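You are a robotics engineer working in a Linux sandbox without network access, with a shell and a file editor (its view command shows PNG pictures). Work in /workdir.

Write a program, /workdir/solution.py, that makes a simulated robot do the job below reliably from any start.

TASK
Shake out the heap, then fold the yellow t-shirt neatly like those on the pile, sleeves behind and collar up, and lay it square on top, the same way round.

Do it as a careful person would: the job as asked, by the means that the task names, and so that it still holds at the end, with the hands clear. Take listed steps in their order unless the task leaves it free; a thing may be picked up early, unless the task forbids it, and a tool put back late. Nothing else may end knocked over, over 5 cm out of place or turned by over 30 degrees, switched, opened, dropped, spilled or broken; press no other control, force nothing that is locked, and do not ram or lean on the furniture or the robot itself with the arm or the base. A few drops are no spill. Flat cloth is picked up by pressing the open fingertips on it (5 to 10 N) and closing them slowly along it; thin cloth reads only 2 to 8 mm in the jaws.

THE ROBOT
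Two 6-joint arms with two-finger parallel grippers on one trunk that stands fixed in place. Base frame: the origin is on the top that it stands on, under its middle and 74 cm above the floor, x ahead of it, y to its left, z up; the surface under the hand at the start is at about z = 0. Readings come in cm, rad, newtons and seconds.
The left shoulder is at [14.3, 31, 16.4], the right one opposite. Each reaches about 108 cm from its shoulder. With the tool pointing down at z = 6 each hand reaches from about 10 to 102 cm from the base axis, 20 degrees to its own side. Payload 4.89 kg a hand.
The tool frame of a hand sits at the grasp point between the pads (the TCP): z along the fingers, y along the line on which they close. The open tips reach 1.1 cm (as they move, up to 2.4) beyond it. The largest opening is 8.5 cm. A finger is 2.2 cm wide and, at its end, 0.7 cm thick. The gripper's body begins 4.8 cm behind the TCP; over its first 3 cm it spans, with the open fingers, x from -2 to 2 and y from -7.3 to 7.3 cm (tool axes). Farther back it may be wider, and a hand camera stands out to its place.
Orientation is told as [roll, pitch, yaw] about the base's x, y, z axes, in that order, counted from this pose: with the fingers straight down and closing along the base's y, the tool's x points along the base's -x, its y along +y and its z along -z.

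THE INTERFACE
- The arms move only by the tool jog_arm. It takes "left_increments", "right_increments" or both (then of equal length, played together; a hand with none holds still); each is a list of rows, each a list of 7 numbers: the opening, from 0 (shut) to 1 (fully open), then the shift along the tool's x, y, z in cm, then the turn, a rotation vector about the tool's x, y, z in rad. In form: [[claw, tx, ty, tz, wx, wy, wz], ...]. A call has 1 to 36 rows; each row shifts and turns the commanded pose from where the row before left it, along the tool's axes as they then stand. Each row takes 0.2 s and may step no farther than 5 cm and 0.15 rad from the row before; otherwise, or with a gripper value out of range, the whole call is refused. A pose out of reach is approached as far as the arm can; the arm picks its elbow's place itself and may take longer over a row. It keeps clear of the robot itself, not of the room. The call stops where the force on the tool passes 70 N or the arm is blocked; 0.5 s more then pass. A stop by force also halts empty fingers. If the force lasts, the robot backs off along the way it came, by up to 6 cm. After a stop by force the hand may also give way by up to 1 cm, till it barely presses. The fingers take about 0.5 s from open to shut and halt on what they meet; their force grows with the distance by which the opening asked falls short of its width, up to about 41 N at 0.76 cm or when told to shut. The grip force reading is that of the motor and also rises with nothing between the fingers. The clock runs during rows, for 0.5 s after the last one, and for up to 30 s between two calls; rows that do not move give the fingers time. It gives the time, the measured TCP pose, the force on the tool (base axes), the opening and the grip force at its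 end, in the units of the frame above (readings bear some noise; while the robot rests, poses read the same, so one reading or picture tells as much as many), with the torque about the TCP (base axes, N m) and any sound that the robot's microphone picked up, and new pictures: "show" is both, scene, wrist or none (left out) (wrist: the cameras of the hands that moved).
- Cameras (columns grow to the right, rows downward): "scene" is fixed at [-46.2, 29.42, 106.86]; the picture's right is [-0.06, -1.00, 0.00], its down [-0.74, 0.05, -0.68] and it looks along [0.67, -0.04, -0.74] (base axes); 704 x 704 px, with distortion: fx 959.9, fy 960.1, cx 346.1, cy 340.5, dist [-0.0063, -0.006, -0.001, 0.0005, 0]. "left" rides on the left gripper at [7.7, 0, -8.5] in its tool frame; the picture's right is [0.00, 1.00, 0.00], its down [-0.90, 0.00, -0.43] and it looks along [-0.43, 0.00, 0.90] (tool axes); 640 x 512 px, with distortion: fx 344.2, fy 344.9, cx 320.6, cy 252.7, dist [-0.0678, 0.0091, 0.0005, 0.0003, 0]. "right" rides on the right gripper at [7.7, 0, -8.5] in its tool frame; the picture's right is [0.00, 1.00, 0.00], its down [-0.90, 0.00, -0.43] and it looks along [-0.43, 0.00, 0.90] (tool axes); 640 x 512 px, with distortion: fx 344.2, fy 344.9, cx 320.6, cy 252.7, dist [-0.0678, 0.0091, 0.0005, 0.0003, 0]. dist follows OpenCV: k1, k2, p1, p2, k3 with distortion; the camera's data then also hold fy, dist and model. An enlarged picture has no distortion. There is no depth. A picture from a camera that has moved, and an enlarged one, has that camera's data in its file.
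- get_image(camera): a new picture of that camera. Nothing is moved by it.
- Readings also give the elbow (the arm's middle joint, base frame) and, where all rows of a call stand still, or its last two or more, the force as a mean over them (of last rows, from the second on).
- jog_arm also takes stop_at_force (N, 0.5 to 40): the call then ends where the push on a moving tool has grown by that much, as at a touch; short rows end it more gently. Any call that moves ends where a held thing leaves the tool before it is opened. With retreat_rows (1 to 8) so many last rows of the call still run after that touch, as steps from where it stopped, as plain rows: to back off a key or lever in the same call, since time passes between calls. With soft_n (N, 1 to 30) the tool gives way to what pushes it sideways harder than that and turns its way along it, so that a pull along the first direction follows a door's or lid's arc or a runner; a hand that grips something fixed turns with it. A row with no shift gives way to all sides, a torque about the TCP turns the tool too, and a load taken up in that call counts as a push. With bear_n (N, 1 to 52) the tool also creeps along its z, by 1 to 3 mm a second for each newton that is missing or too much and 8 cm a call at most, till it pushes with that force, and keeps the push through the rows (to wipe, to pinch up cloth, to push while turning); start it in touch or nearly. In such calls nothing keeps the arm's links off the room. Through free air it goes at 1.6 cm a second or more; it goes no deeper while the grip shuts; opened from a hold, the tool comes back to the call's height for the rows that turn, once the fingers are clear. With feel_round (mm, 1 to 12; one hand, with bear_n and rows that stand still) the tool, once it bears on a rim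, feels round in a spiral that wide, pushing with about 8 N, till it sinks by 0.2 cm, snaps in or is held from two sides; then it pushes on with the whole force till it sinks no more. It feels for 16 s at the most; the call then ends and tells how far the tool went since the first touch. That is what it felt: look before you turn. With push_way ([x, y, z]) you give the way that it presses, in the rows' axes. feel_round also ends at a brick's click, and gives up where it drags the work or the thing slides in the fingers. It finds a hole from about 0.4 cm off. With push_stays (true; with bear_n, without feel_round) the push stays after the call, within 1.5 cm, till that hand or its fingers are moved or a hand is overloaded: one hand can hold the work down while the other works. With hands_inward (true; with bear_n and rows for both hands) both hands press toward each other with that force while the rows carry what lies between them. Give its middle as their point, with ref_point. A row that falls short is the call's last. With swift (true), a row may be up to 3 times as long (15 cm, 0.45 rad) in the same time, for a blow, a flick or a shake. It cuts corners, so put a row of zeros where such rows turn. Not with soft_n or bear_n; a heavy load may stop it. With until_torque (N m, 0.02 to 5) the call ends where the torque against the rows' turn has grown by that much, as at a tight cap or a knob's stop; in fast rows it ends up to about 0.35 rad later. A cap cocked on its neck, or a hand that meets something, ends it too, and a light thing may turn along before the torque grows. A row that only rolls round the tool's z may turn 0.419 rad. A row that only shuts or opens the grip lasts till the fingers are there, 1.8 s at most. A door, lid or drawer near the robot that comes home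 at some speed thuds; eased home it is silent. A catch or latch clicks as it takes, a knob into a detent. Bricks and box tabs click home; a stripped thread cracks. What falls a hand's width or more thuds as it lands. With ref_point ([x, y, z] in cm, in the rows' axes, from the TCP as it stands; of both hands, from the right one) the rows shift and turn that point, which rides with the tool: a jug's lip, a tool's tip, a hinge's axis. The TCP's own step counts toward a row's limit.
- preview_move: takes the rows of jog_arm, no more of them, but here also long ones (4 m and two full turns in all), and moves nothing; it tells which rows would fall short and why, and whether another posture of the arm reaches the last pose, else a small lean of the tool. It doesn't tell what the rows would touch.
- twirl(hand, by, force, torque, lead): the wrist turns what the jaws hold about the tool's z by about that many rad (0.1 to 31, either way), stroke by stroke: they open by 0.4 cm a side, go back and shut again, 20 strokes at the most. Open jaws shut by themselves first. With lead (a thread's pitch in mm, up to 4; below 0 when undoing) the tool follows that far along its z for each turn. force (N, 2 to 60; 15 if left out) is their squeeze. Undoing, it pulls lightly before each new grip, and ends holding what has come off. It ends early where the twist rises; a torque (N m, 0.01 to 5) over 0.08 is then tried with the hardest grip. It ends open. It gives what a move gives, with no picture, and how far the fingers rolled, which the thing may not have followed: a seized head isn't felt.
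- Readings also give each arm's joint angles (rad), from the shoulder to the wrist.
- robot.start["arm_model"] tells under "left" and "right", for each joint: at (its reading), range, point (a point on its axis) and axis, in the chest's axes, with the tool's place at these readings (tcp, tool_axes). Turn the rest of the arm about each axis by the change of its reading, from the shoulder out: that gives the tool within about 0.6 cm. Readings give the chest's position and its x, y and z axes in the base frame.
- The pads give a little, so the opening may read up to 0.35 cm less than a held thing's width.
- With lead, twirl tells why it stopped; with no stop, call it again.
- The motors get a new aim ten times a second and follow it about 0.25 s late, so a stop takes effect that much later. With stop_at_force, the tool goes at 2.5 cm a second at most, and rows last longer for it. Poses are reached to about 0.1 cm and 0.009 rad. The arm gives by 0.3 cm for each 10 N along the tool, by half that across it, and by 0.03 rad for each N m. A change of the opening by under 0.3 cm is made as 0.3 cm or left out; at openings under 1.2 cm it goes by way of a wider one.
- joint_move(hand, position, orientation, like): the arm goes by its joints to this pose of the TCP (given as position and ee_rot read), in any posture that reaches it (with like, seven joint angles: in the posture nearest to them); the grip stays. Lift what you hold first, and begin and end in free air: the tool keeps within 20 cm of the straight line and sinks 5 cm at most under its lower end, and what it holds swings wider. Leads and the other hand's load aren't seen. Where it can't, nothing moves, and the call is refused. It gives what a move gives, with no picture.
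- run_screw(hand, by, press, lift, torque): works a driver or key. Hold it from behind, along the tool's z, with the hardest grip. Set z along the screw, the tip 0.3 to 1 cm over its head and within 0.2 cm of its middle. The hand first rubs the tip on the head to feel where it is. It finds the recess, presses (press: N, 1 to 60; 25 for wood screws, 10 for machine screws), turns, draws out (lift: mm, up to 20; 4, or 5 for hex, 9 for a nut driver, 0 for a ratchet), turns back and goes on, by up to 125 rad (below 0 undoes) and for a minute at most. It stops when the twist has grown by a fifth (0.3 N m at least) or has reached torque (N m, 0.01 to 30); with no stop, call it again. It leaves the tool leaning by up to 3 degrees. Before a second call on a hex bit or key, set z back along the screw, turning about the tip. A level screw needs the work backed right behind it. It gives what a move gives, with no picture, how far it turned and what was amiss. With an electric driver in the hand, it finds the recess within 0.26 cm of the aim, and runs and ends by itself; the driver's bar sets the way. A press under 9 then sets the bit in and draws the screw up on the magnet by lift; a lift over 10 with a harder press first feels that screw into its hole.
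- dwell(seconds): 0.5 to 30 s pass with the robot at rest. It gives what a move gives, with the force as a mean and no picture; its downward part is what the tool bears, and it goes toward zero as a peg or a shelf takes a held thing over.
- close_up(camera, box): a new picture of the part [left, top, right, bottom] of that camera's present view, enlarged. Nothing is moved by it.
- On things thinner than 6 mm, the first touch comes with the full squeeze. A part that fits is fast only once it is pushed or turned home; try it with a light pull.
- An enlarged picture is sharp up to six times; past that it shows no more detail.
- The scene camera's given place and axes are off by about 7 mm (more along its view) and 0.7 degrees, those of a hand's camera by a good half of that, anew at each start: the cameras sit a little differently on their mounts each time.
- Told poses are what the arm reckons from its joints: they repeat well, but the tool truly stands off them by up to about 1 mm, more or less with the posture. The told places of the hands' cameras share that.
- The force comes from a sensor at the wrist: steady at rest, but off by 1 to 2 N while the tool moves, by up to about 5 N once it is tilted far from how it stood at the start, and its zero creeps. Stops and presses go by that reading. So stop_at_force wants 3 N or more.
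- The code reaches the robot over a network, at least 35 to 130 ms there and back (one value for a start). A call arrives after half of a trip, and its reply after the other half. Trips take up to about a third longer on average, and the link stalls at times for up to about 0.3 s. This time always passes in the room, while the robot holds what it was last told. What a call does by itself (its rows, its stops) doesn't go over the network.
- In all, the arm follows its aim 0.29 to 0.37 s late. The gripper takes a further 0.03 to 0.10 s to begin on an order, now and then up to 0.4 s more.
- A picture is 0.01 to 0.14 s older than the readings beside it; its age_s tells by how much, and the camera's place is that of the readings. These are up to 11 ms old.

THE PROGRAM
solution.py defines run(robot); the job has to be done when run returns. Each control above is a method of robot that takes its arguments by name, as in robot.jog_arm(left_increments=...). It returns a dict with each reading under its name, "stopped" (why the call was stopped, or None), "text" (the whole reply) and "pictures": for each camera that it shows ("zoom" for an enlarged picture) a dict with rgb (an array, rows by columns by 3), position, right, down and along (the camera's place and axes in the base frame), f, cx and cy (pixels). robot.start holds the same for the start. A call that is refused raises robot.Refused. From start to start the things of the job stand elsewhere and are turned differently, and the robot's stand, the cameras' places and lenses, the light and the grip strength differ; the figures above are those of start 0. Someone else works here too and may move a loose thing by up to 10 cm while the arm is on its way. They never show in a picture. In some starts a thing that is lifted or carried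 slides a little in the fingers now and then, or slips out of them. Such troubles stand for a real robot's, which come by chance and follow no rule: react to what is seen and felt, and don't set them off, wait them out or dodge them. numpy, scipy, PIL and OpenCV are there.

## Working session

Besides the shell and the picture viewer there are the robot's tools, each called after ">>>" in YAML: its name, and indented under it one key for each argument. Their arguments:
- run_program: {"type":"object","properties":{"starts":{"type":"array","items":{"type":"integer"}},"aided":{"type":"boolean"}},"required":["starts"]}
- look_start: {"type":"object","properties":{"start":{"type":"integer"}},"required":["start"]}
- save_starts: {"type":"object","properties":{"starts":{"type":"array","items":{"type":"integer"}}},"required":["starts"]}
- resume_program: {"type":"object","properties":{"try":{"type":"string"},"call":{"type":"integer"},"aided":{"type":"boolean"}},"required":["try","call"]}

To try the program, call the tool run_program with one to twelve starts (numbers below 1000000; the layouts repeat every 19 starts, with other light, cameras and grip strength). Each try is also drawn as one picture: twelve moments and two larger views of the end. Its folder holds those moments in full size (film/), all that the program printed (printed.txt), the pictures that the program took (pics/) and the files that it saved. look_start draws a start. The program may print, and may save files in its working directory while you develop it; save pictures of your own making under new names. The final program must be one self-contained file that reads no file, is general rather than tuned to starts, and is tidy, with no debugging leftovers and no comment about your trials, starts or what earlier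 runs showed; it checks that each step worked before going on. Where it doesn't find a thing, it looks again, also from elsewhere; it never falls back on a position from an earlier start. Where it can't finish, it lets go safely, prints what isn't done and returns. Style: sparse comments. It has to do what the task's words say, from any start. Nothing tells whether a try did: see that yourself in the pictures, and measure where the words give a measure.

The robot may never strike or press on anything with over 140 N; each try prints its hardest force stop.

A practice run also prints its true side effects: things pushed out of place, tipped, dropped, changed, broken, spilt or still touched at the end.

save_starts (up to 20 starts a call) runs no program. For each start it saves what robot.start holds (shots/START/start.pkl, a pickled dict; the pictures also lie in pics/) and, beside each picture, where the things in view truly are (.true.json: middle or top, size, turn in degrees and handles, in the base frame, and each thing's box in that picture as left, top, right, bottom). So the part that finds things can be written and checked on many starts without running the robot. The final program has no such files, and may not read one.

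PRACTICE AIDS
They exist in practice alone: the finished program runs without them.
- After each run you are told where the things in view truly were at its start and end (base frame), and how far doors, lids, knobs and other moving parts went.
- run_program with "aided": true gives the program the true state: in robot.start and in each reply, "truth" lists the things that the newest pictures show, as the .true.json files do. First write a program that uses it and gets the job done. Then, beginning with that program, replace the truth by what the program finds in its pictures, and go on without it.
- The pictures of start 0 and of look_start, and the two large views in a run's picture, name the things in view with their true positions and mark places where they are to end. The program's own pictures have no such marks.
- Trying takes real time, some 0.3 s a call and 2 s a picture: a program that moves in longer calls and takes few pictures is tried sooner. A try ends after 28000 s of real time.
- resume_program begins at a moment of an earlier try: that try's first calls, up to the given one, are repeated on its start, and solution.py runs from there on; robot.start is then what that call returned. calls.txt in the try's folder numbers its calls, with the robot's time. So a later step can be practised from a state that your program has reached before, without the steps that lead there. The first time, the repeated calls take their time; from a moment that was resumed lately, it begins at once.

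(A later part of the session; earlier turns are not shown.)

```bash
cd /workdir; for s in 76 78 80 81 82; do echo "== $s"; grep -v "choose\|truth\|hang\|tight\|stopped" runs/035_start$s/printed.txt | cut -c1-150; done
```

```text
== 76
walls [64. 75.]
  v01_pile area 459
pile [ 23.  -15.7] 30.5 [24.3 21.7  4.3]
    pairs []
  v02_heap area 221
[53|12] top l[27.8, 46.0, 9.6] F[-0.2, 1.3, 0.5] w0.59 r[38.1, -22.0, 38.0] F[-0.2, 0.5, 0.3] w4.19
[225|24] laid l[51.0, -16.1, 3.7] F[-0.2, 2.3, 5.1] w0.52 r[38.1, -22.0, 38.0] F[0.1, 0.3, -0.1] w4.19
  v03_line area 407
[327|37] pinched l[46.2, 10.2, 2.6] F[0.0, -0.2, 8.9] w0.36 r[38.1, -22.0, 38.0] F[0.4, 0.6, 0.0] w4.19
    length 26.9
[457|47] laid l[47.2, 37.0, 3.5] F[0.6, -0.2, -0.4] w0.32 r[38.1, -22.0, 38.0] F[-0.1, 0.3, 0.9] w4.19
  v04_line area 633
[811|60] pinched l[47.2, 37.0, 3.5] F[-0.1, -0.9, -1.0] w0.32 r[47.4, -13.5, 2.6] F[-1.0, 1.4, 8.1] w0.23
    length 50.5
[1009|65] taut l[44.0, 37.6, 49.9] F[0.4, -1.1, -1.5] w0.32 r[44.1, -17.4, 50.0] F[-0.9, 1.7, 0.6] w0.23
[1280|72] across l[53.5, 40.7, 3.5] F[-0.1, -3.8, -1.1] w0.32 r[53.5, -13.6, 3.4] F[-2.6, 1.0, 1.4] w0.23
  v05_look area 1088
    neck fits [0.51, 0.73, 0.37]
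[1567|86] pinched l[46.7, 36.3, 2.6] F[-0.7, -0.6, 7.2] w0.29 r[29.6, 16.5, 2.6] F[1.1, -0.2, 6.4] w0.32
[1932|95] carried l[19.2, 36.7, 3.5] F[-0.3, 3.9, 1.1] w0.23 r[19.3, 10.7, 3.4] F[4.1, 2.7, -0.4] w0.32
  v06_look area 1585
    neck fits [0.38, 0.85, 0.88]
    flat? widths [33.7 33.7 33.8 33.8 33.7] middles [ 0.   0.1 -0.   0.  -0. ] collar 0.43 hem [47.2 47.8] sleeves -19.1 23.2 [11. 23.] -0.5
    line 9.8 sleeve [17.5 18.  18.4 19. ]
    left [24.1  5.9] [0. 0. 2.] [0. 0. 2.]
    right [55.7  6.7] [  0. -21.   2.] [-37. -17.  15.]
[2072|107] pinched l[24.0, 7.8, 2.9] F[0.2, -2.3, 7.8] w0.36 r[55.2, 8.8, 2.8] F[-0.9, -2.0, 7.3] w0.32
[2167|110] carried l[23.5, 18.5, 4.5] F[0.8, 0.3, -0.4] w0.36 r[54.1, 21.3, 3.1] F[-1.5, -1.0, 2.7] w0.32
  v07_look area 1191
    side -1 edge [-0.6 -0.4 -0.4 -0.5 -0.4 -0.3 -0.4 -0.2 -0.2 -0.4 -0.6 -0.7 -1. ] bulge -0.0 hem 47.6 [11. 23.] -0.5
    line 10.5 sleeve [22.5 23.1 19.9 19.3]
    left [23.4 45. ] [-0. 30. -5.] [39. 24. 14.]
    right [55.5 38.3] [ -0. -21.  15.] [ 38. -28.  -1.]
[2322|126] pinched l[23.7, 43.0, 2.9] F[0.7, 4.2, 7.8] w0.23 r[55.0, 36.4, 2.8] F[-1.7, 1.9, 8.0] w0.32
fell short 5.0 time_s: 128.6
left_position: [23.0, 26.0, 8.45]
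left_ee_rot: [0.433, 0.485, 0.132]
left_force: [-0.4, 2.3, 2.1]
left_wrist_torque: [-0.41, -0.2, 0.17]
left_width: 0.23
left_finger_force: 19.2
left_joint angles: [0.351, -0.07, 0.0, 2.337, 1.649, 1.747, 0.431]
left_elbow: [2.99, 42.4, 58.78]
left hand
fell short 4.5 time_s: 129.5
left_position: [23.08, 25.63, 8.1]
left_ee_rot: [0.456, 0.482, 0.143]
left_force: [-0.6, 2.0, 2.6]
left_wrist_torque: [-0.41, -0.26, 0.13]
left_width: 0.23
left_finger_force: 19.2
left_joint angles: [0.372, -0.044, 0.0, 2.327, 1.653, 1.751, 0.459]
left_elbow: [4.01, 42.0, 58.88]
left h
Trying again: an arm was held up
[2502|132] trouble l[23.7, 43.0, 3.1] F[0.0, 2.6, 1.2] w0.23 r[55.0, 36.4, 2.9] F[-2.7, -0.1, 2.6] w0.32
  v08_look area 1155
    neck fits [0.56, 0.9, 0.83]
    pairs [([[58.1, 38.1], [11.5, 18.2]], np.float64(50.7)), ([[58.1, 38.1], [13.6, 14.3]], np.float64(50.5)), ([[11.2, 28.4], [58.8, 16.0]], np.float
[2734|148] pinched l[56.0, 35.8, 2.8] F[-1.5, -2.8, 7.9] w0.36 r[14.4, 18.6, 2.8] F[1.9, 5.6, 12.0] w0.32
[2892|155] taut l[44.1, 37.4, 49.7] F[0.9, -5.7, -1.8] w0.36 r[44.0, -11.0, 49.8] F[-0.5, 5.8, 0.1] w0.29
[2969|160] across l[53.4, 40.8, 3.6] F[-0.2, -5.8, 0.5] w0.32 r[53.4, -6.9, 3.6] F[-2.6, 3.3, 1.3] w0.23
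  v09_look area 905
    neck fits [0.93, 0.6, 0.72]
    pairs [([[50.5, 43.0], [32.4, -3.9]], np.float64(50.2)), ([[35.5, 34.6], [56.0, -5.8]], np.float64(45.3))]
[3061|174] pinched l[51.3, 40.7, 2.4] F[-2.0, -3.2, 6.0] w0.4 r[34.7, -2.6, 2.6] F[-0.2, 0.7, 7.5] w0.4
[3229|181] taut l[43.9, 37.4, 49.7] F[0.6, -2.6, -1.4] w0.4 r[44.0, -17.2, 49.9] F[-0.8, 2.7, 0.3] w0.4
[3329|186] across l[53.5, 40.6, 3.5] F[0.4, -4.4, -1.3] w0.4 r[53.4, -13.0, 3.5] F[-2.3, 1.4, 1.1] w0.4
  v10_look area 633
    neck fits [1.09, 0.87, 0.86]
    pairs [([[53.8, 42.2], [41.5, -3.7]], np.float64(47.5))]
[3487|203] pinched l[54.8, 40.3, 2.6] F[-4.9, 0.1, 9.6] w0.4 r[44.0, -2.8, 2.7] F[0.3, 0.7, 8.3] w0.76
[3589|211] taut l[43.8, 37.1, 49.5] F[0.2, -4.1, -1.2] w0.43 r[44.1, -15.2, 49.9] F[-0.6, 4.9, -0.1] w0.4
[3675|216] across l[53.5, 40.7, 3.5] F[0.4, -6.7, -0.3] w0.43 r[53.5, -10.7, 3.6] F[-2.8, 4.5, 1.5] w0.4
  v11_look area 519
    pairs [([[55.3, 41.4], [59.0, -3.3]], np.float64(44.9))]
[3823|230] pinched l[55.2, 39.2, 2.6] F[-2.2, -2.6, 9.2] w0.4 r[55.7, -2.0, 3.8] F[-1.6, 1.3, 7.9] w0.43
[3932|235] taut l[43.9, 37.3, 49.6] F[0.8, -5.2, -1.3] w0.4 r[44.4, -6.2, 49.9] F[-0.6, 5.3, 0.1] w0.4
[4065|241] across l[53.5, 40.8, 3.5] F[0.4, -6.8, -0.9] w0.4 r[53.4, -2.0, 3.8] F[-3.5, 4.7, 7.3] w0.36
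  v12_look area 580
    pairs [([[56.6, 38.3], [41.4, -4.8]], np.float64(45.8))]
[4308|264] pinched l[55.3, 35.6, 2.9] F[0.8, -4.7, 7.6] w0.79 r[43.8, -3.9, 2.7] F[0.0, 1.1, 9.2] w0.72
[4442|271] taut l[44.5, 37.5, 49.8] F[0.5, -3.2, -1.1] w0.4 r[44.0, -8.8, 49.8] F[-0.7, 3.9, 0.0] w0.43
[4557|276] across l[53.4, 40.6, 3.4] F[0.2, -3.9, -0.3] w0.36 r[53.5, -4.9, 3.6] F[-2.5, 1.5, 1.4] w0.43
  v13_look area 517
    pairs []
[4764|293] pinched l[52.3, 39.5, 2.6] F[0.6, -1.9, 7.7] w0.85 r[38.1, -21.9, 37.9] F[0.4, 0.2, 0.3] w4.25
[4927|304] laid l[47.0, 37.1, 3.6] F[0.7, -1.3, 1.1] w0.76 r[38.1, -22.0, 37.9] F[0.4, 0.3, 0.3] w4.25
  v14_line area 510
[5034|314] pinched l[47.0, 37.0, 3.6] F[0.3, -0.9, 0.7] w0.76 r[53.6, -4.7, 2.9] F[-1.5, 0.4, 8.2] w0.52
    length 42.6
[5152|328] laid l[32.2, 32.1, 58.0] F[0.2, -0.6, -0.2] w4.28 r[52.0, -23.9, 3.5] F[0.0, 1.6, 2.9] w0.52
  v15_line area 503
[5289|342] pinched l[43.2, 22.0, 2.7] F[0.3, -0.3, 8.5] w0.76 r[52.0, -23.9, 3.5] F[-0.3, 1.6, 2.7] w0.52
    length 46.7
[5361|348] taut l[43.9, 37.5, 49.7] F[0.2, -3.8, -1.1] w0.43 r[44.0, -13.3, 49.9] F[-0.8, 3.8, 0.6] w0.52
[5460|353] across l[53.4, 40.6, 3.5] F[-0.3, -5.4, -0.7] w0.43 r[53.4, -9.4, 3.6] F[-2.4, 2.1, 3.2] w0.52
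  v16_look area 786
    neck fits [1.01, 0.8, 0.71]
    pairs [([[53.4, 41.2], [44.2, -10.1]], np.float64(52.2))]
[5615|372] pinched l[54.6, 39.5, 2.7] F[2.9, 0.8, 10.3] w0.72 r[46.2, -8.6, 2.7] F[0.7, -0.9, 8.0] w0.79
[5677|379] taut l[44.7, 37.6, 49.6] F[0.3, -3.7, -1.2] w0.49 r[44.1, -16.3, 49.9] F[-0.6, 4.4, 0.3] w0.52
[5745|384] across l[53.5, 40.5, 3.6] F[-0.1, -6.3, -0.2] w0.49 r[53.4, -12.3, 3.6] F[-2.4, 4.4, 2.2] w0.49
  v17_look area 638
    neck fits [1.06, 0.84, 0.73]
    pairs []
[5844|397] pinched l[53.4, 41.2, 2.6] F[-1.7, -1.8, 8.1] w0.52 r[38.0, -21.9, 38.0] F[0.0, 1.0, 0.1] w4.28
[5975|409] laid l[47.1, 37.0, 3.5] F[-0.4, -1.0, 0.9] w0.49 r[38.0, -21.9, 38.0] F[0.0, 0.7, 0.0] w4.28
  v18_line area 458
[6139|422] pinched l[47.0, 37.1, 3.6] F[-0.4, -1.3, 1.1] w0.49 r[54.6, -10.5, 3.1] F[-2.3, -0.7, 8.2] w0.68
    length 48.6
[6212|429] taut l[44.2, 37.3, 49.9] F[-0.3, -4.6, -1.2] w0.49 r[44.1, -15.2, 50.0] F[-0.8, 4.5, -0.2] w0.68
[6284|435] across l[53.5, 40.8, 3.5] F[-0.3, -6.9, 0.1] w0.49 r[53.3, -11.0, 3.6] F[-2.6, 3.2, 4.8] w0.68
  v19_look area 798
    neck fits [0.46, 0.33, 0.68]
Trying again: enough
[6318|440] trouble l[42.0, 22.9, 50.0] F[-0.5, 0.9, 0.9] w8.51 r[38.0, -22.0, 38.1] F[0.3, 0.9, 0.3] w4.28
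Not done: the shirt is not folded on the pile, because enough
== 78
walls [64.8 77. ]
  v01_pile area 442
pile [ 22.2 -14.5] -26.9 [23.8 21.3  5.7]
    pairs []
  v02_heap area 235
[79|18] top l[32.1, 47.6, 9.6] F[0.1, 0.0, 0.3] w0.47 r[38.0, -22.0, 38.0] F[-0.2, 0.6, 0.2] w4.33
[238|30] laid l[50.7, -16.0, 3.6] F[0.2, 2.0, 6.8] w0.45 r[38.0, -22.0, 38.0] F[-0.1, -0.4, -0.1] w4.33
  v03_line area 446
[327|42] pinched l[42.5, 10.6, 2.6] F[0.2, 0.6, 7.9] w0.35 r[38.0, -22.0, 38.0] F[0.1, 0.0, 0.2] w4.33
    length 27.9
[478|52] laid l[46.9, 37.0, 3.5] F[-0.2, -0.7, 0.2] w0.35 r[38.0, -22.0, 38.0] F[0.0, 0.4, 0.3] w4.33
  v04_line area 650
[951|68] pinched l[46.9, 36.9, 3.5] F[-0.2, -0.9, 0.3] w0.35 r[41.1, -10.6, 2.8] F[-2.4, 1.5, 10.3] w0.75
    length 48.4
[1214|75] taut l[44.0, 38.3, 49.9] F[0.2, -2.9, -0.7] w0.35 r[44.1, -16.6, 50.0] F[0.1, 3.6, -0.5] w0.72
[1476|80] across l[54.3, 41.2, 3.5] F[0.2, -3.6, 0.5] w0.35 r[54.2, -12.9, 3.5] F[-0.2, 3.3, 1.5] w0.68
  v05_look area 932
    neck fits [0.42, 0.68, 0.17]
[1953|99] pinched l[52.2, 33.4, 2.8] F[0.0, -0.5, 6.6] w0.25 r[35.4, 12.4, 2.6] F[0.7, -1.1, 6.9] w0.55
[2227|108] carried l[19.1, 36.6, 3.6] F[-0.5, -0.4, 1.5] w0.25 r[19.2, 10.8, 3.4] F[-0.5, -0.3, 0.1] w0.25
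  v06_look area 1543
    neck fits [0.4, 0.93, 0.86]
    flat? widths [32.4 32.7 33.2 33.5 33.6] middles [-0.  -0.1 -0.   0.2  0.4] collar 0.46 hem [45.6 47.9] sleeves -20.8 22.3 [12.7 23.5] -2.7
    line 9.5 sleeve [16.8 18.1 19.6 20.7]
    left [25.3  5.7] [ 0.  0. -0.] [ 0.  0. -0.]
    right [55.9  6.3] [  0. -15.  -0.] [-36. -12.   9.]
[2553|126] pinched l[25.3, 7.6, 2.8] F[0.7, -1.9, 7.3] w0.6 r[55.8, 8.5, 2.7] F[0.5, -1.3, 8.6] w0.53
[2614|128] carried l[25.2, 19.0, 4.4] F[0.4, -0.6, 0.4] w0.6 r[55.1, 19.7, 3.1] F[-0.8, -0.8, 2.0] w0.47
  v07_look area 1154
    side -1 edge [-0.1 -0.1 -0.4 -0.5 -0.5 -0.6 -0.5 -0.6 -0.8 -0.8 -0.8 -1.  -1.1] bulge 0.4 hem 47.6 [12.7 23.5] -2.7
Trying again: forced
[2688|133] trouble l[42.0, 22.5, 50.1] F[-0.2, -0.4, -0.1] w8.53 r[38.0, -21.9, 38.2] F[-0.2, 0.7, 0.3] w4.28
  v08_look area 1182
    neck fits [0.54, 0.92, 0.92]
    pairs [([[58.4, 38.5], [12.8, 17.6]], np.float64(50.3)), ([[58.4, 38.5], [15.8, 13.7]], np.float64(49.3)), ([[13.2, 28.4], [60.2, 14.6]], np.float
[2946|154] pinched l[56.5, 36.4, 2.8] F[0.0, -0.1, 8.7] w0.35 r[15.8, 18.1, 2.8] F[-1.0, -2.1, 11.9] w0.47
fell short 52.0 time_s: 154.9
left_position: [54.54, 34.4, 9.89]
left_ee_rot: [-0.004, -0.349, 0.801]
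left_force: [-0.7, -0.6, -0.6]
left_wrist_torque: [0.12, -0.11, 0.0]
left_width: 0.35
left_finger_force: 23.2
left_joint angles: [0.002, 0.14, 0.0, 2.238, 2.628, 1.817, 0.771]
left_elbow: [11.91, 41.31, 58.5]
left 
fell short 52.0 time_s: 155.9
left_position: [54.54, 34.41, 9.87]
left_ee_rot: [-0.004, -0.349, 0.801]
left_force: [-0.6, -0.5, -0.6]
left_wrist_torque: [0.11, -0.11, 0.0]
left_width: 0.35
left_finger_force: 22.8
left_joint angles: [0.002, 0.141, 0.0, 2.238, 2.628, 1.817, 0.771]
left_elbow: [12.01, 41.29, 58.51]
le
Trying again: an arm was held up
[2994|157] trouble l[56.6, 36.4, 2.9] F[-1.0, -0.1, 1.4] w0.35 r[15.8, 18.1, 2.8] F[0.0, -0.2, 2.2] w0.4
  v09_look area 1160
    neck fits [0.81, 0.96, 0.84]
    pairs [([[58.4, 38.8], [12.6, 18.0]], np.float64(50.3)), ([[58.4, 38.8], [15.2, 14.5]], np.float64(49.6)), ([[58.4, 38.8], [13.6, 25.7]], np.float
[3168|182] pinched l[56.3, 36.7, 2.8] F[-0.1, -2.5, 9.4] w0.35 r[15.6, 18.0, 2.7] F[1.0, -1.3, 8.2] w0.68
[3259|188] taut l[43.8, 37.5, 49.9] F[0.9, -8.3, -0.7] w0.4 r[43.8, -8.4, 49.8] F[-0.1, 7.2, 0.3] w0.35
[3363|194] across l[54.4, 41.7, 3.6] F[0.7, -8.1, 0.7] w0.4 r[54.4, -3.8, 3.6] F[-1.2, 7.6, 2.6] w0.35
  v10_look area 851
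    neck fits [0.77, 0.55, 0.69]
    pairs [([[56.2, 38.4], [38.2, -7.5]], np.float64(49.2)), ([[51.4, 39.0], [38.2, -7.5]], np.float64(48.3))]
[3544|212] pinched l[54.2, 36.3, 3.0] F[-1.6, -2.3, 7.3] w0.35 r[40.5, -6.2, 2.6] F[0.7, -0.3, 7.5] w0.55
[3637|221] taut l[44.2, 38.0, 49.6] F[0.6, -3.9, 0.0] w0.35 r[44.0, -16.5, 50.0] F[0.4, 3.9, -0.3] w0.6
[3705|226] across l[54.2, 41.3, 3.5] F[-0.2, -3.5, 0.4] w0.35 r[54.0, -12.3, 3.4] F[-0.1, 2.8, 0.9] w0.6
  v11_look area 607
    neck fits [0.79, 0.95, 1.09]
    pairs [([[53.2, 44.1], [45.3, -5.2]], np.float64(49.9)), ([[57.1, 40.8], [45.3, -5.2]], np.float64(47.5))]
[3816|240] pinched l[53.8, 42.2, 2.6] F[-0.4, -2.7, 10.5] w0.45 r[47.6, -3.8, 2.8] F[1.2, 0.2, 6.9] w0.35
[3938|248] taut l[44.2, 38.1, 49.7] F[0.5, -4.2, 0.1] w0.45 r[44.0, -15.1, 50.0] F[0.3, 3.9, -0.5] w0.35
[4063|253] across l[54.3, 41.2, 3.5] F[0.2, -4.9, 0.3] w0.4 r[54.4, -11.0, 3.6] F[-0.3, 4.1, 1.8] w0.35
  v12_look area 554
    pairs [([[56.1, 42.9], [61.0, -5.3]], np.float64(48.5))]
[4285|272] pinched l[56.4, 40.8, 2.6] F[-0.7, -3.4, 9.3] w0.25 r[57.9, -4.6, 3.2] F[-0.7, -0.3, 10.7] w0.75
[4366|278] taut l[44.1, 38.0, 49.7] F[0.1, -4.2, 0.4] w0.28 r[44.1, -10.6, 49.8] F[0.4, 3.6, -0.1] w0.65
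[4505|284] across l[54.4, 41.5, 3.5] F[-0.5, -4.3, 0.1] w0.28 r[54.2, -6.6, 3.6] F[0.4, 3.6, 1.9] w0.65
  v13_look area 587
    pairs [([[56.6, 38.0], [48.4, -13.1]], np.float64(51.8)), ([[56.6, 38.0], [43.2, -9.6]], np.float64(49.5))]
[4772|302] pinched l[55.9, 35.2, 2.6] F[-2.3, -0.4, 7.6] w0.47 r[49.5, -11.0, 2.9] F[-1.8, -0.7, 8.4] w0.85
[4893|309] taut l[44.3, 38.4, 49.6] F[0.6, -4.5, 0.2] w0.35 r[44.0, -12.5, 49.8] F[-0.4, 3.6, 0.2] w0.53
[4965|315] across l[54.2, 41.3, 3.5] F[0.0, -4.3, 0.6] w0.35 r[54.2, -8.6, 3.6] F[-0.8, 2.7, 1.7] w0.53
  v14_look area 475
    pairs []
[5072|332] pinched l[52.4, 41.1, 2.6] F[0.7, -1.1, 5.5] w0.55 r[37.9, -22.0, 37.9] F[0.3, 0.0, 0.1] w4.2
[5168|343] laid l[47.0, 36.9, 3.4] F[-0.3, -1.5, 1.1] w0.53 r[37.9, -22.0, 37.9] F[0.0, -0.1, -0.3] w4.2
  v15_line area 493
[5296|356] pinched l[47.1, 36.8, 3.4] F[0.2, -1.4, 0.7] w0.53 r[45.8, -11.4, 2.8] F[-0.6, 0.9, 8.0] w0.68
    length 48.3
[5382|363] taut l[43.9, 38.2, 50.0] F[-0.1, -4.2, -0.1] w0.55 r[44.0, -16.6, 50.0] F[0.6, 3.4, -0.1] w0.65
[5477|369] across l[54.2, 41.4, 3.5] F[0.0, -3.9, 0.0] w0.35 r[54.3, -12.8, 3.6] F[0.4, 3.0, 0.7] w0.68
  v16_look area 790
    neck fits [0.44, 0.22, 0.69]
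[5634|388] pinched l[43.4, 1.3, 2.8] F[2.4, 0.2, 11.9] w0.47 r[55.2, -12.7, 2.8] F[-0.2, 1.8, 7.2] w0.25
[5743|399] carried l[19.1, 32.5, 3.5] F[-0.8, -0.7, 2.2] w0.25 r[19.2, 14.6, 3.4] F[-0.5, -0.4, 0.1] w0.25
  v17_look area 1450
    neck fits [0.32, 0.77, 0.93]
    flat? widths [32.4 32.6 32.6 32.1 31.7] middles [ 0.2  0.1  0.  -0.2 -0.3] collar 0.53 hem [45.8 48.5] sleeves -19.3 16.5 [12.9 25. ] 6.6
[5893|417] pinched l[57.1, 42.2, 2.8] F[0.6, -0.6, 4.5] w0.2 r[57.6, 17.2, 2.7] F[0.8, -1.3, 10.4] w0.53
[6010|427] carried l[58.1, 37.8, 3.7] F[0.4, -1.3, 0.8] w0.2 r[58.0, 9.4, 3.5] F[0.4, -0.2, 0.7] w0.35
  v18_look area 1593
    neck fits [1.1, 0.84, 0.85]
    yoke 0.71
Trying again: enough
[6035|433] trouble l[42.0, 22.8, 50.1] F[-0.5, -0.5, 0.7] w8.53 r[38.0, -22.0, 38.1] F[-0.6, -0.1, -0.3] w4.25
Not done: the shirt is not folded on the pile, because enough
== 80
walls [64.2 65.5]
  v01_pile area 444
pile [ 25.9 -22.2] 11.4 [23.8 21.3  5.5]
    pairs []
  v02_heap area 222
[53|14] top l[31.5, 29.2, 9.5] F[-0.7, -0.2, 0.9] w0.45 r[38.2, -21.9, 37.9] F[0.6, 0.5, 0.0] w4.22
[209|25] laid l[50.8, -16.0, 3.6] F[-0.7, 2.1, 6.1] w0.38 r[38.1, -21.9, 37.9] F[0.3, 0.3, -0.7] w4.22
  v03_line area 474
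[302|37] pinched l[42.2, 9.3, 2.6] F[-0.8, -1.3, 8.4] w0.35 r[38.0, -21.9, 37.9] F[0.2, 0.2, 0.1] w4.22
    length 26.8
[421|47] laid l[47.1, 37.0, 3.5] F[-0.3, -0.8, 0.7] w0.35 r[38.0, -21.9, 37.9] F[0.3, 0.4, 0.2] w4.22
  v04_line area 675
[586|56] pinched l[47.1, 37.0, 3.5] F[0.1, 0.0, 0.6] w0.35 r[48.0, -11.9, 2.7] F[0.6, 0.0, 7.8] w0.32
    length 49.0
[1040|64] taut l[43.8, 33.8, 50.0] F[0.2, -2.5, -0.3] w0.35 r[44.0, -20.9, 50.0] F[-0.9, 3.5, 0.3] w0.32
< truncated lines 248-344 >
...2.0, 37.9] F[-0.1, 0.0, 0.3] w4.22
[191|24] laid l[51.0, -16.0, 3.6] F[-0.1, 1.2, 5.6] w0.45 r[37.9, -22.0, 38.0] F[-0.2, 0.4, 0.3] w4.22
  v03_line area 467
[285|36] pinched l[42.7, 9.9, 2.6] F[-1.0, -1.5, 7.3] w0.35 r[37.9, -22.0, 37.9] F[0.0, 0.1, 0.2] w4.22
    length 27.3
[406|46] laid l[47.3, 37.0, 3.5] F[0.3, -0.8, 0.7] w0.35 r[37.9, -22.0, 37.9] F[-0.1, 0.2, 0.2] w4.22
  v04_line area 594
[683|59] pinched l[47.3, 37.0, 3.6] F[0.2, -0.9, 0.4] w0.35 r[42.3, -9.1, 2.8] F[0.3, 0.5, 7.8] w0.77
    length 46.5
[997|67] taut l[43.8, 38.0, 49.9] F[0.1, -3.6, -0.7] w0.35 r[44.1, -16.4, 49.9] F[0.0, 2.7, 0.0] w0.7
[1276|72] across l[53.7, 41.1, 3.5] F[-1.6, -5.1, 0.0] w0.35 r[53.8, -12.2, 3.6] F[0.7, 3.5, 0.0] w0.7
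  v05_look area 931
    neck fits [0.39, 0.69, 0.26]
[1560|86] pinched l[48.7, 36.6, 2.7] F[-2.5, -2.3, 7.6] w0.26 r[34.7, 14.6, 2.7] F[1.2, 0.2, 6.7] w0.29
[1924|95] carried l[19.1, 36.9, 3.5] F[3.6, 3.1, 1.8] w0.26 r[19.3, 11.1, 3.5] F[-0.1, -0.6, 0.5] w0.29
  v06_look area 1539
    neck fits [0.44, 0.94, 0.96]
    flat? widths [32.2 32.2 32.5 32.7 32.6] middles [ 0.2 -0.  -0.1 -0.   0. ] collar 0.57 hem [46.5 47.2] sleeves -18.5 21.9 [11.4 23.3] -1.7
    line 9.6 sleeve [17.1 17.9 18.5 18.4]
    left [24.2  6. ] [0. 0. 1.] [0. 0. 1.]
    right [55.1  6.9] [  0. -15.   1.] [-36. -12.  10.]
[2092|108] pinched l[24.2, 7.9, 2.9] F[0.0, -2.9, 7.2] w0.35 r[54.8, 9.1, 2.9] F[1.9, -1.0, 8.0] w0.35
[2166|110] carried l[23.9, 18.7, 4.4] F[0.1, 0.0, 0.4] w0.35 r[54.2, 20.1, 3.0] F[0.9, -0.3, -1.0] w0.32
  v07_look area 1136
    side -1 edge [-1.1 -1.  -1.  -1.1 -1.1 -0.9 -0.9 -0.9 -1.  -1.2 -1.3 -1.7 -2.2] bulge 0.2 hem 47.1 [11.4 23.3] -1.7
    line 10.3 sleeve [21.8 21.7 21.4 21.1]
    left [26.2 43.1] [ 0. 15. -6.] [36. 12.  3.]
    right [55.5 37. ] [  0. -21.  14.] [ 38. -28.  -2.]
[2339|126] pinched l[26.2, 41.1, 2.8] F[0.6, 2.2, 8.6] w0.38 r[55.1, 35.1, 3.0] F[2.7, 2.1, 9.1] w0.29
[2451|129] carried l[24.8, 23.6, 4.8] F[0.5, 0.6, 2.0] w0.38 r[53.4, 23.6, 3.5] F[1.8, -0.3, 2.4] w0.26
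  v08_look area 764
    side 1 edge [-0.4 -0.5 -0.6 -0.7 -0.7 -0.5 -0.4 -0.3 -0.5 -0.7 -0.5 -0.4 -0.3] bulge 0.0 hem 46.9 [11.6 23.2] -1.7
Trying again: forced
[2515|133] trouble l[41.9, 22.8, 49.9] F[0.7, 0.4, 0.2] w8.51 r[38.0, -22.0, 38.0] F[0.1, -0.4, 0.2] w4.22
  v09_look area 783
    neck fits [0.85, 0.97, 0.9]
    pairs [([[11.7, 28.3], [58.5, 16.4]], np.float64(48.3)), ([[14.0, 33.1], [58.5, 16.4]], np.float64(47.5)), ([[57.7, 29.4], [11.9, 18.3]], np.float
fell short 4.0 time_s: 139.0
left_position: [19.38, 24.36, 10.98]
left_ee_rot: [-0.004, 0.611, -0.568]
left_force: [2.0, 1.3, 1.9]
left_wrist_torque: [-0.19, 0.12, 0.24]
left_width: 4.22
left_finger_force: 0.1
left_joint angles: [0.396, -0.19, 0.0, 2.346, 1.552, 1.665, -0.14]
left_elbow: [-1.69, 44.5, 58.11]
right
fell short 3.9 time_s: 140.0
left_position: [19.39, 24.3, 10.98]
left_ee_rot: [-0.004, 0.611, -0.568]
left_force: [2.1, 1.5, 1.7]
left_wrist_torque: [-0.2, 0.15, 0.25]
left_width: 4.22
left_finger_force: 0.0
left_joint angles: [0.398, -0.19, 0.0, 2.346, 1.552, 1.665, -0.14]
left_elbow: [-1.69, 44.5, 58.11]
right_p
fell short 4.1 time_s: 144.6
left_position: [19.45, 24.59, 11.01]
left_ee_rot: [-0.004, 0.611, -0.568]
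left_force: [1.6, 1.3, 1.9]
left_wrist_torque: [-0.19, 0.08, 0.21]
left_width: 4.22
left_finger_force: 0.3
left_joint angles: [0.389, -0.194, 0.0, 2.347, 1.55, 1.67, -0.147]
left_elbow: [-1.89, 44.51, 58.1]
right
fell short 4.0 time_s: 145.5
left_position: [19.46, 24.57, 11.0]
left_ee_rot: [-0.004, 0.611, -0.576]
left_force: [1.5, 1.1, 1.5]
left_wrist_torque: [-0.15, 0.08, 0.2]
left_width: 4.22
left_finger_force: 0.0
left_joint angles: [0.393, -0.192, 0.0, 2.347, 1.552, 1.672, -0.15]
left_elbow: [-1.79, 44.5, 58.08]
right_
fell short 7.0 time_s: 150.0
left_position: [19.45, 24.59, 11.03]
left_ee_rot: [0.0, 0.604, -0.569]
left_force: [1.3, 1.5, 1.4]
left_wrist_torque: [-0.19, 0.09, 0.22]
left_width: 4.22
left_finger_force: 0.0
left_joint angles: [0.391, -0.199, 0.0, 2.351, 1.555, 1.67, -0.147]
left_elbow: [-1.99, 44.62, 58.11]
right_
fell short 3.9 time_s: 151.1
left_position: [19.46, 24.61, 11.02]
left_ee_rot: [0.002, 0.606, -0.567]
left_force: [1.2, 2.0, 1.1]
left_wrist_torque: [-0.23, 0.1, 0.26]
left_width: 4.22
left_finger_force: 0.0
left_joint angles: [0.393, -0.199, 0.0, 2.351, 1.555, 1.672, -0.145]
left_elbow: [-1.99, 44.62, 58.11]
righ
fell short 6.3 time_s: 152.1
left_position: [20.07, 24.63, 11.59]
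left_ee_rot: [-0.003, 0.597, -0.56]
left_force: [0.9, 1.8, 0.7]
left_wrist_torque: [-0.21, 0.08, 0.2]
left_width: 4.22
left_finger_force: 0.1
left_joint angles: [0.377, -0.206, 0.0, 2.337, 1.543, 1.672, -0.154]
left_elbow: [-2.3, 44.51, 57.99]
left 
Trying again: an arm was held up
[2546|154] trouble l[30.0, 25.2, 21.8] F[0.7, 0.7, 0.7] w4.22 r[45.9, -1.0, 23.2] F[0.6, 0.1, 0.3] w4.22
  v10_look area 781
    neck fits [0.85, 0.94, 0.88]
    pairs [([[11.7, 28.3], [58.2, 16.1]], np.float64(48.1)), ([[13.9, 33.0], [58.2, 16.1]], np.float64(47.4)), ([[57.8, 29.3], [11.9, 18.1]], np.float
fell short 4.1 time_s: 159.9
left_position: [19.41, 24.62, 11.13]
left_ee_rot: [-0.002, 0.616, -0.561]
left_force: [2.2, 1.9, 1.3]
left_wrist_torque: [-0.22, 0.2, 0.29]
left_width: 4.29
left_finger_force: 0.1
left_joint angles: [0.387, -0.194, 0.0, 2.346, 1.543, 1.669, -0.141]
left_elbow: [-1.9, 44.48, 58.08]
righ
fell short 4.0 time_s: 160.8
left_position: [19.42, 24.59, 11.14]
left_ee_rot: [-0.002, 0.616, -0.562]
left_force: [2.2, 1.7, 1.4]
left_wrist_torque: [-0.21, 0.19, 0.28]
left_width: 4.29
left_finger_force: 0.0
left_joint angles: [0.389, -0.194, 0.0, 2.346, 1.543, 1.669, -0.141]
left_elbow: [-1.81, 44.51, 58.1]
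rig
fell short 3.8 time_s: 165.1
left_position: [19.49, 24.69, 11.04]
left_ee_rot: [-0.005, 0.607, -0.562]
left_force: [1.2, 2.0, 1.3]
left_wrist_torque: [-0.23, 0.07, 0.26]
left_width: 4.29
left_finger_force: 0.0
left_joint angles: [0.382, -0.201, 0.0, 2.351, 1.552, 1.669, -0.148]
left_elbow: [-2.09, 44.49, 58.1]
rig
fell short 3.9 time_s: 166.1
left_position: [19.49, 24.65, 11.04]
left_ee_rot: [-0.005, 0.607, -0.564]
left_force: [1.2, 1.9, 0.9]
left_wrist_torque: [-0.21, 0.1, 0.26]
left_width: 4.29
left_finger_force: 0.1
left_joint angles: [0.384, -0.199, 0.0, 2.351, 1.552, 1.669, -0.148]
left_elbow: [-2.09, 44.49, 58.1]
righ
fell short 5.1 time_s: 170.4
left_position: [19.5, 24.61, 10.98]
left_ee_rot: [0.002, 0.607, -0.557]
left_force: [1.8, 1.5, 1.6]
left_wrist_torque: [-0.17, 0.13, 0.24]
left_width: 4.29
left_finger_force: 0.1
left_joint angles: [0.387, -0.197, 0.0, 2.351, 1.553, 1.67, -0.141]
left_elbow: [-1.99, 44.52, 58.11]
right
fell short 3.9 time_s: 171.4
left_position: [19.57, 24.67, 10.99]
left_ee_rot: [0.001, 0.606, -0.558]
left_force: [1.8, 1.5, 1.5]
left_wrist_torque: [-0.17, 0.13, 0.24]
left_width: 4.29
left_finger_force: 0.0
left_joint angles: [0.384, -0.197, 0.0, 2.351, 1.555, 1.672, -0.143]
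left_elbow: [-1.99, 44.52, 58.11]
rig
Trying again: an arm was held up
[2577|174] trouble l[31.3, 25.3, 23.1] F[0.6, 0.6, 0.3] w4.29 r[44.8, -4.1, 24.7] F[0.3, 0.3, -0.4] w4.22
  v11_look area 782
    neck fits [0.85, 0.96, 0.9]
    pairs [([[11.7, 28.1], [58.4, 16.2]], np.float64(48.2)), ([[13.9, 33.0], [58.4, 16.2]], np.float64(47.6)), ([[57.8, 29.3], [11.9, 18.0]], np.float
[2944|194] pinched l[14.6, 27.6, 2.8] F[4.1, 2.7, 8.9] w0.06 r[56.2, 17.6, 3.0] F[1.3, 0.1, 9.0] w0.64
[3148|207] pinched l[15.4, 27.3, 2.9] F[3.7, 1.5, 7.9] w0.0 r[56.2, 17.6, 3.0] F[1.0, 0.4, 9.4] w0.64
[3309|216] pinched l[15.9, 27.4, 2.9] F[3.2, 1.8, 8.1] w0.26 r[56.2, 17.6, 3.0] F[0.6, 0.2, 9.3] w0.64
[3410|222] taut l[44.3, 38.0, 49.5] F[-0.8, -3.5, -0.9] w0.26 r[43.9, -7.6, 49.7] F[0.6, 3.6, 0.4] w0.45
[3488|228] across l[53.8, 41.2, 3.5] F[-1.6, -3.2, 0.5] w0.26 r[53.8, -3.5, 3.6] F[0.4, 2.0, 3.3] w0.45
  v12_look area 641
    neck fits [0.88, 0.82, 1.06]
    pairs []
[3645|246] pinched l[53.3, 37.4, 2.8] F[-1.2, 0.1, 9.7] w0.83 r[38.0, -22.0, 38.0] F[0.3, 0.7, 0.1] w4.22
[3763|257] laid l[47.1, 36.9, 3.7] F[-0.7, -1.4, 5.1] w0.48 r[38.0, -21.9, 38.0] F[0.3, 0.0, 0.2] w4.22
  v13_line area 604
[3998|270] pinched l[47.1, 37.0, 3.6] F[-0.5, -1.4, 4.6] w0.48 r[49.6, -8.0, 2.8] F[0.4, 1.6, 7.5] w0.61
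    length 45.0
[4149|283] laid l[32.2, 31.8, 57.8] F[0.4, 0.1, -0.3] w4.29 r[51.9, -24.0, 3.5] F[0.2, 0.7, 1.2] w0.45
  v14_line area 561
[4348|297] pinched l[51.3, 21.4, 2.7] F[-0.4, -1.2, 7.6] w0.8 r[51.9, -23.9, 3.5] F[0.2, 1.2, 1.4] w0.45
    length 45.5
[4560|310] laid l[47.1, 37.0, 3.5] F[0.2, -0.6, 1.8] w0.67 r[38.1, -22.0, 38.0] F[0.3, 0.3, 0.0] w4.22
  v15_line area 574
[4719|318] pinched l[47.2, 37.0, 3.6] F[0.0, -0.6, 1.7] w0.67 r[42.5, -7.0, 2.7] F[0.7, 1.3, 8.2] w0.29
    length 44.3
[4821|325] taut l[44.1, 38.0, 49.9] F[0.1, -3.2, -0.7] w0.67 r[44.1, -12.3, 49.8] F[0.6, 3.5, 0.2] w0.29
[4907|331] across l[53.7, 41.2, 3.6] F[-2.2, -4.8, 5.9] w0.67 r[53.9, -8.0, 3.5] F[0.8, 2.7, 0.1] w0.29
  v16_look area 874
    neck fits [1.12, 0.81, 0.49]
[5063|350] pinched l[39.5, 25.2, 2.8] F[0.2, -1.9, 7.4] w0.64 r[41.5, 2.7, 2.7] F[1.0, 2.0, 7.4] w0.32
[5165|359] carried l[19.3, 37.0, 3.5] F[4.2, -2.2, 1.6] w0.29 r[19.4, 11.2, 3.6] F[0.1, 5.0, 0.9] w0.29
  v17_look area 728
    neck fits [0.81, 0.88, 0.7]
    pairs []
[5262|377] pinched l[37.7, 44.4, 2.7] F[-0.2, 0.6, 8.4] w0.61 r[38.0, -22.0, 38.1] F[0.1, 0.1, 0.6] w4.29
[5374|388] laid l[47.1, 37.0, 3.6] F[0.6, -1.3, 1.3] w0.58 r[38.0, -22.0, 38.1] F[0.1, 0.5, 0.7] w4.29
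  v18_line area 515
[5594|402] pinched l[47.0, 36.9, 3.6] F[0.5, -0.9, 1.7] w0.58 r[46.9, -5.8, 2.7] F[0.5, 1.3, 7.3] w0.32
    length 42.8
[5714|414] laid l[32.2, 32.0, 58.0] F[-0.1, -0.2, -0.4] w4.32 r[52.2, -23.9, 3.5] F[0.2, 1.5, 1.1] w0.29
  v19_line area 722
[5812|423] pinched l[43.3, 22.0, 2.6] F[1.1, -1.4, 7.8] w0.35 r[52.2, -23.9, 3.5] F[0.6, 1.0, 0.9] w0.29
    length 46.8
[5911|430] taut l[44.1, 37.8, 49.6] F[0.3, -3.7, -1.3] w0.35 r[44.0, -15.8, 49.9] F[0.7, 3.8, 0.2] w0.29
[5974|436] across l[53.7, 41.1, 3.5] F[-1.6, -5.3, -0.1] w0.35 r[53.8, -11.5, 3.6] F[1.4, 4.0, 0.5] w0.29
  v20_look area 945
    neck fits [1.02, 0.82, 0.54]
Trying again: enough
[6018|440] trouble l[41.9, 23.0, 49.9] F[0.1, 0.8, -0.2] w8.51 r[38.0, -22.0, 38.1] F[0.0, 0.8, 0.1] w4.29
Not done: the shirt is not folded on the pile, because enough
== 82
walls [64.3 66. ]
  v01_pile area 436
pile [ 18.8 -14.7] -0.6 [23.6 21.2  5.7]
    pairs []
  v02_heap area 217
[83|16] top l[28.0, 27.2, 9.5] F[-1.0, -2.1, 0.4] w0.72 r[37.9, -22.0, 37.9] F[-0.3, 0.9, 0.3] w4.28
[230|26] laid l[51.0, -15.9, 3.6] F[-1.6, 2.2, 6.1] w0.72 r[37.9, -22.0, 37.9] F[0.3, 0.1, -0.5] w4.28
  v03_line area 465
[371|43] pinched l[45.4, 11.6, 2.6] F[-0.8, 0.1, 7.7] w0.48 r[37.9, -22.0, 37.9] F[0.2, 0.7, -0.6] w4.28
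    length 28.0
[511|53] laid l[47.0, 36.9, 3.6] F[-0.6, -1.3, 0.2] w0.48 r[37.9, -22.0, 37.9] F[0.6, 0.5, -0.5] w4.28
  v04_line area 659
[805|61] pinched l[47.1, 36.9, 3.5] F[-0.4, -0.8, 0.6] w0.48 r[42.2, -7.3, 3.1] F[1.5, 0.4, 7.8] w0.68
    length 44.5
[1349|73] laid l[32.0, 31.9, 58.0] F[-0.7, 0.2, -0.4] w4.28 r[51.9, -23.9, 3.5] F[-0.1, 0.4, 1.9] w0.48
  v05_line area 693
[2023|85] pinched l[37.0, 17.0, 2.6] F[-1.2, -1.7, 7.9] w0.52 r[51.9, -23.9, 3.4] F[0.2, -0.1, 2.6] w0.48
    length 43.6
[2321|96] laid l[47.0, 36.8, 3.3] F[-0.5, -1.4, 0.7] w0.56 r[38.0, -21.7, 38.0] F[0.5, 0.7, 0.0] w4.24
  v06_line area 651
[2773|109] pinched l[47.0, 36.8, 3.4] F[-0.9, -1.1, 0.6] w0.56 r[39.5, -8.7, 2.9] F[-0.7, 1.4, 8.1] w0.84
    length 46.2
[2923|116] taut l[44.0, 35.2, 49.9] F[-0.5, -3.3, -1.2] w0.44 r[44.0, -17.6, 49.9] F[0.3, 2.6, -0.9] w0.72
[3000|122] across l[53.6, 38.5, 3.5] F[-0.9, -2.2, -1.7] w0.44 r[53.7, -13.3, 3.6] F[-0.2, 2.2, 0.6] w0.68
  v07_look area 813
    neck fits [0.34, 0.69, 0.21]
[3167|140] pinched l[49.9, 30.2, 2.8] F[-1.2, -2.0, 8.8] w0.52 r[38.8, 6.8, 2.8] F[1.9, -0.1, 7.2] w0.28
[3281|149] carried l[19.0, 34.4, 3.6] F[0.9, -2.4, 2.1] w0.24 r[19.1, 8.5, 3.5] F[1.3, 0.4, -0.1] w0.24
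  v08_look area 1013
    neck fits [1.46, 0.62, 0.97]
    pairs [([[25.9, 43.5], [46.8, 1.2]], np.float64(47.1)), ([[49.9, 34.0], [15.0, 8.0]], np.float64(43.5)), ([[15.9, 30.4], [46.8, 1.2]], np.float64(
[3380|162] pinched l[25.3, 41.9, 2.7] F[1.8, -3.2, 8.8] w0.44 r[45.1, 3.1, 2.7] F[1.0, -0.1, 7.5] w0.4
[3481|171] taut l[44.0, 35.2, 49.7] F[-0.3, -4.4, -0.8] w0.4 r[44.1, -19.3, 49.9] F[0.4, 3.7, 0.1] w0.36
[3558|176] across l[53.7, 38.7, 3.6] F[-1.2, -1.9, -1.3] w0.36 r[53.9, -15.1, 3.7] F[-0.7, 1.8, 2.7] w0.36
  v09_look area 1045
    neck fits [0.45, 0.72, 0.33]
[3683|194] pinched l[45.7, 32.6, 2.6] F[-1.3, 0.2, 8.1] w0.24 r[29.7, 12.3, 2.6] F[1.8, -0.1, 6.7] w0.48
[3780|203] carried l[19.1, 34.6, 3.7] F[0.9, -2.8, 2.4] w0.24 r[19.4, 8.6, 3.4] F[2.8, 1.8, -0.5] w0.24
  v10_look area 1556
    neck fits [0.49, 0.94, 0.88]
    flat? widths [32.9 32.8 33.  33.  32.9] middles [ 0.1  0.  -0.  -0.1 -0.1] collar 0.65 hem [46.7 47.6] sleeves -19.8 20.5 [11.5 21.7] -1.2
    line 9.5 sleeve [17.3 17.9 19.1 19.8]
    left [21.9  5.1] [0. 0. 2.] [0. 0. 2.]
    right [55.8  5.2] [  0. -21.   2.] [-37. -17.  14.]
[3924|220] pinched l[21.9, 7.0, 2.6] F[-0.4, -2.2, 7.9] w0.4 r[55.4, 7.3, 2.8] F[0.4, -2.3, 9.9] w0.52
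[3983|223] carried l[21.4, 16.7, 4.3] F[0.0, -0.6, 0.5] w0.4 r[54.4, 19.6, 3.0] F[0.9, -0.2, 0.8] w0.32
  v11_look area 1151
    side -1 edge [-1.  -1.1 -1.1 -1.3 -0.9 -0.5 -0.2  0.  -0.1 -0.3 -0.5 -0.7 -1.1] bulge -0.4 hem 47.8 [11.5 21.7] -1.2
    line 10.2 sleeve [20.3 20.3 20.1 20. ]
    left [27.9 40.3] [ 0. 15. -5.] [36. 12.  4.]
    right [56. 36.] [  0. -21.  15.] [ 38. -28.  -2.]
[4093|239] pinched l[28.0, 38.3, 2.8] F[1.1, 0.3, 8.3] w0.36 r[55.5, 33.8, 2.8] F[0.6, 2.2, 9.1] w0.32
[4136|243] carried l[26.8, 22.8, 4.8] F[-1.4, 0.9, 0.2] w0.36 r[53.8, 22.0, 3.6] F[-0.6, -0.4, 0.0] w0.32
  v12_look area 779
    side 1 edge [-0.3 -0.3 -0.5 -0.7 -0.6 -0.5 -0.4 -0.3 -0.3 -0.2 -0.  -0.1  0. ] bulge 0.2 hem 47.5 [11.8 21.6] -1.2
    left [56.  27.9] [-24. -25.  10.]
    right [55.7 14.6] [ 23. -18.  -9.]
    land [array([-12.,  29.,  -7.]), array([ 19., -14.,  -6.])]
[4204|254] pinched l[55.8, 27.0, 2.7] F[-1.3, 0.0, 10.0] w0.32 r[55.7, 15.4, 2.7] F[-2.9, -2.8, 8.7] w0.36
[4267|258] carried l[24.2, 28.0, 6.3] F[1.0, -1.3, 2.5] w0.32 r[22.1, 15.7, 6.2] F[0.9, -0.7, 0.4] w0.36
  v13_look area 388
    packet a [ 0.5 23.1] b [-8.1  9.6] nose [np.float64(22.5), np.float64(23.1)] hem 45.9 station 44.2
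  v14_pile area 435
pile [ 18.8 -14.7] -0.6 [23.6 21.2  5.7]
    wedge [array([-33., -10., -85.]), array([ 33., -10.,  82.])]
[4500|276] pinched l[33.4, 29.1, 2.7] F[-1.0, -2.6, 9.2] w0.84 r[33.8, 14.4, 2.7] F[1.7, 1.1, 8.2] w0.92
    slant -0.6 hands' middle 0.3
    place [array([ -9., -16., -89.]), array([ 0.,  0., 89.])]
[4770|290] carried l[12.2, -6.5, 11.0] F[0.6, -2.3, 0.8] w0.72 r[10.2, -21.5, 11.4] F[1.6, 0.6, 0.6] w0.76
  v19_end area 441
    edges off (rear, right / front, left) [[0.1, 0.6], [0.9, -0.5]] fill 0.9 print 41
The yellow shirt lies folded on the pile.
```

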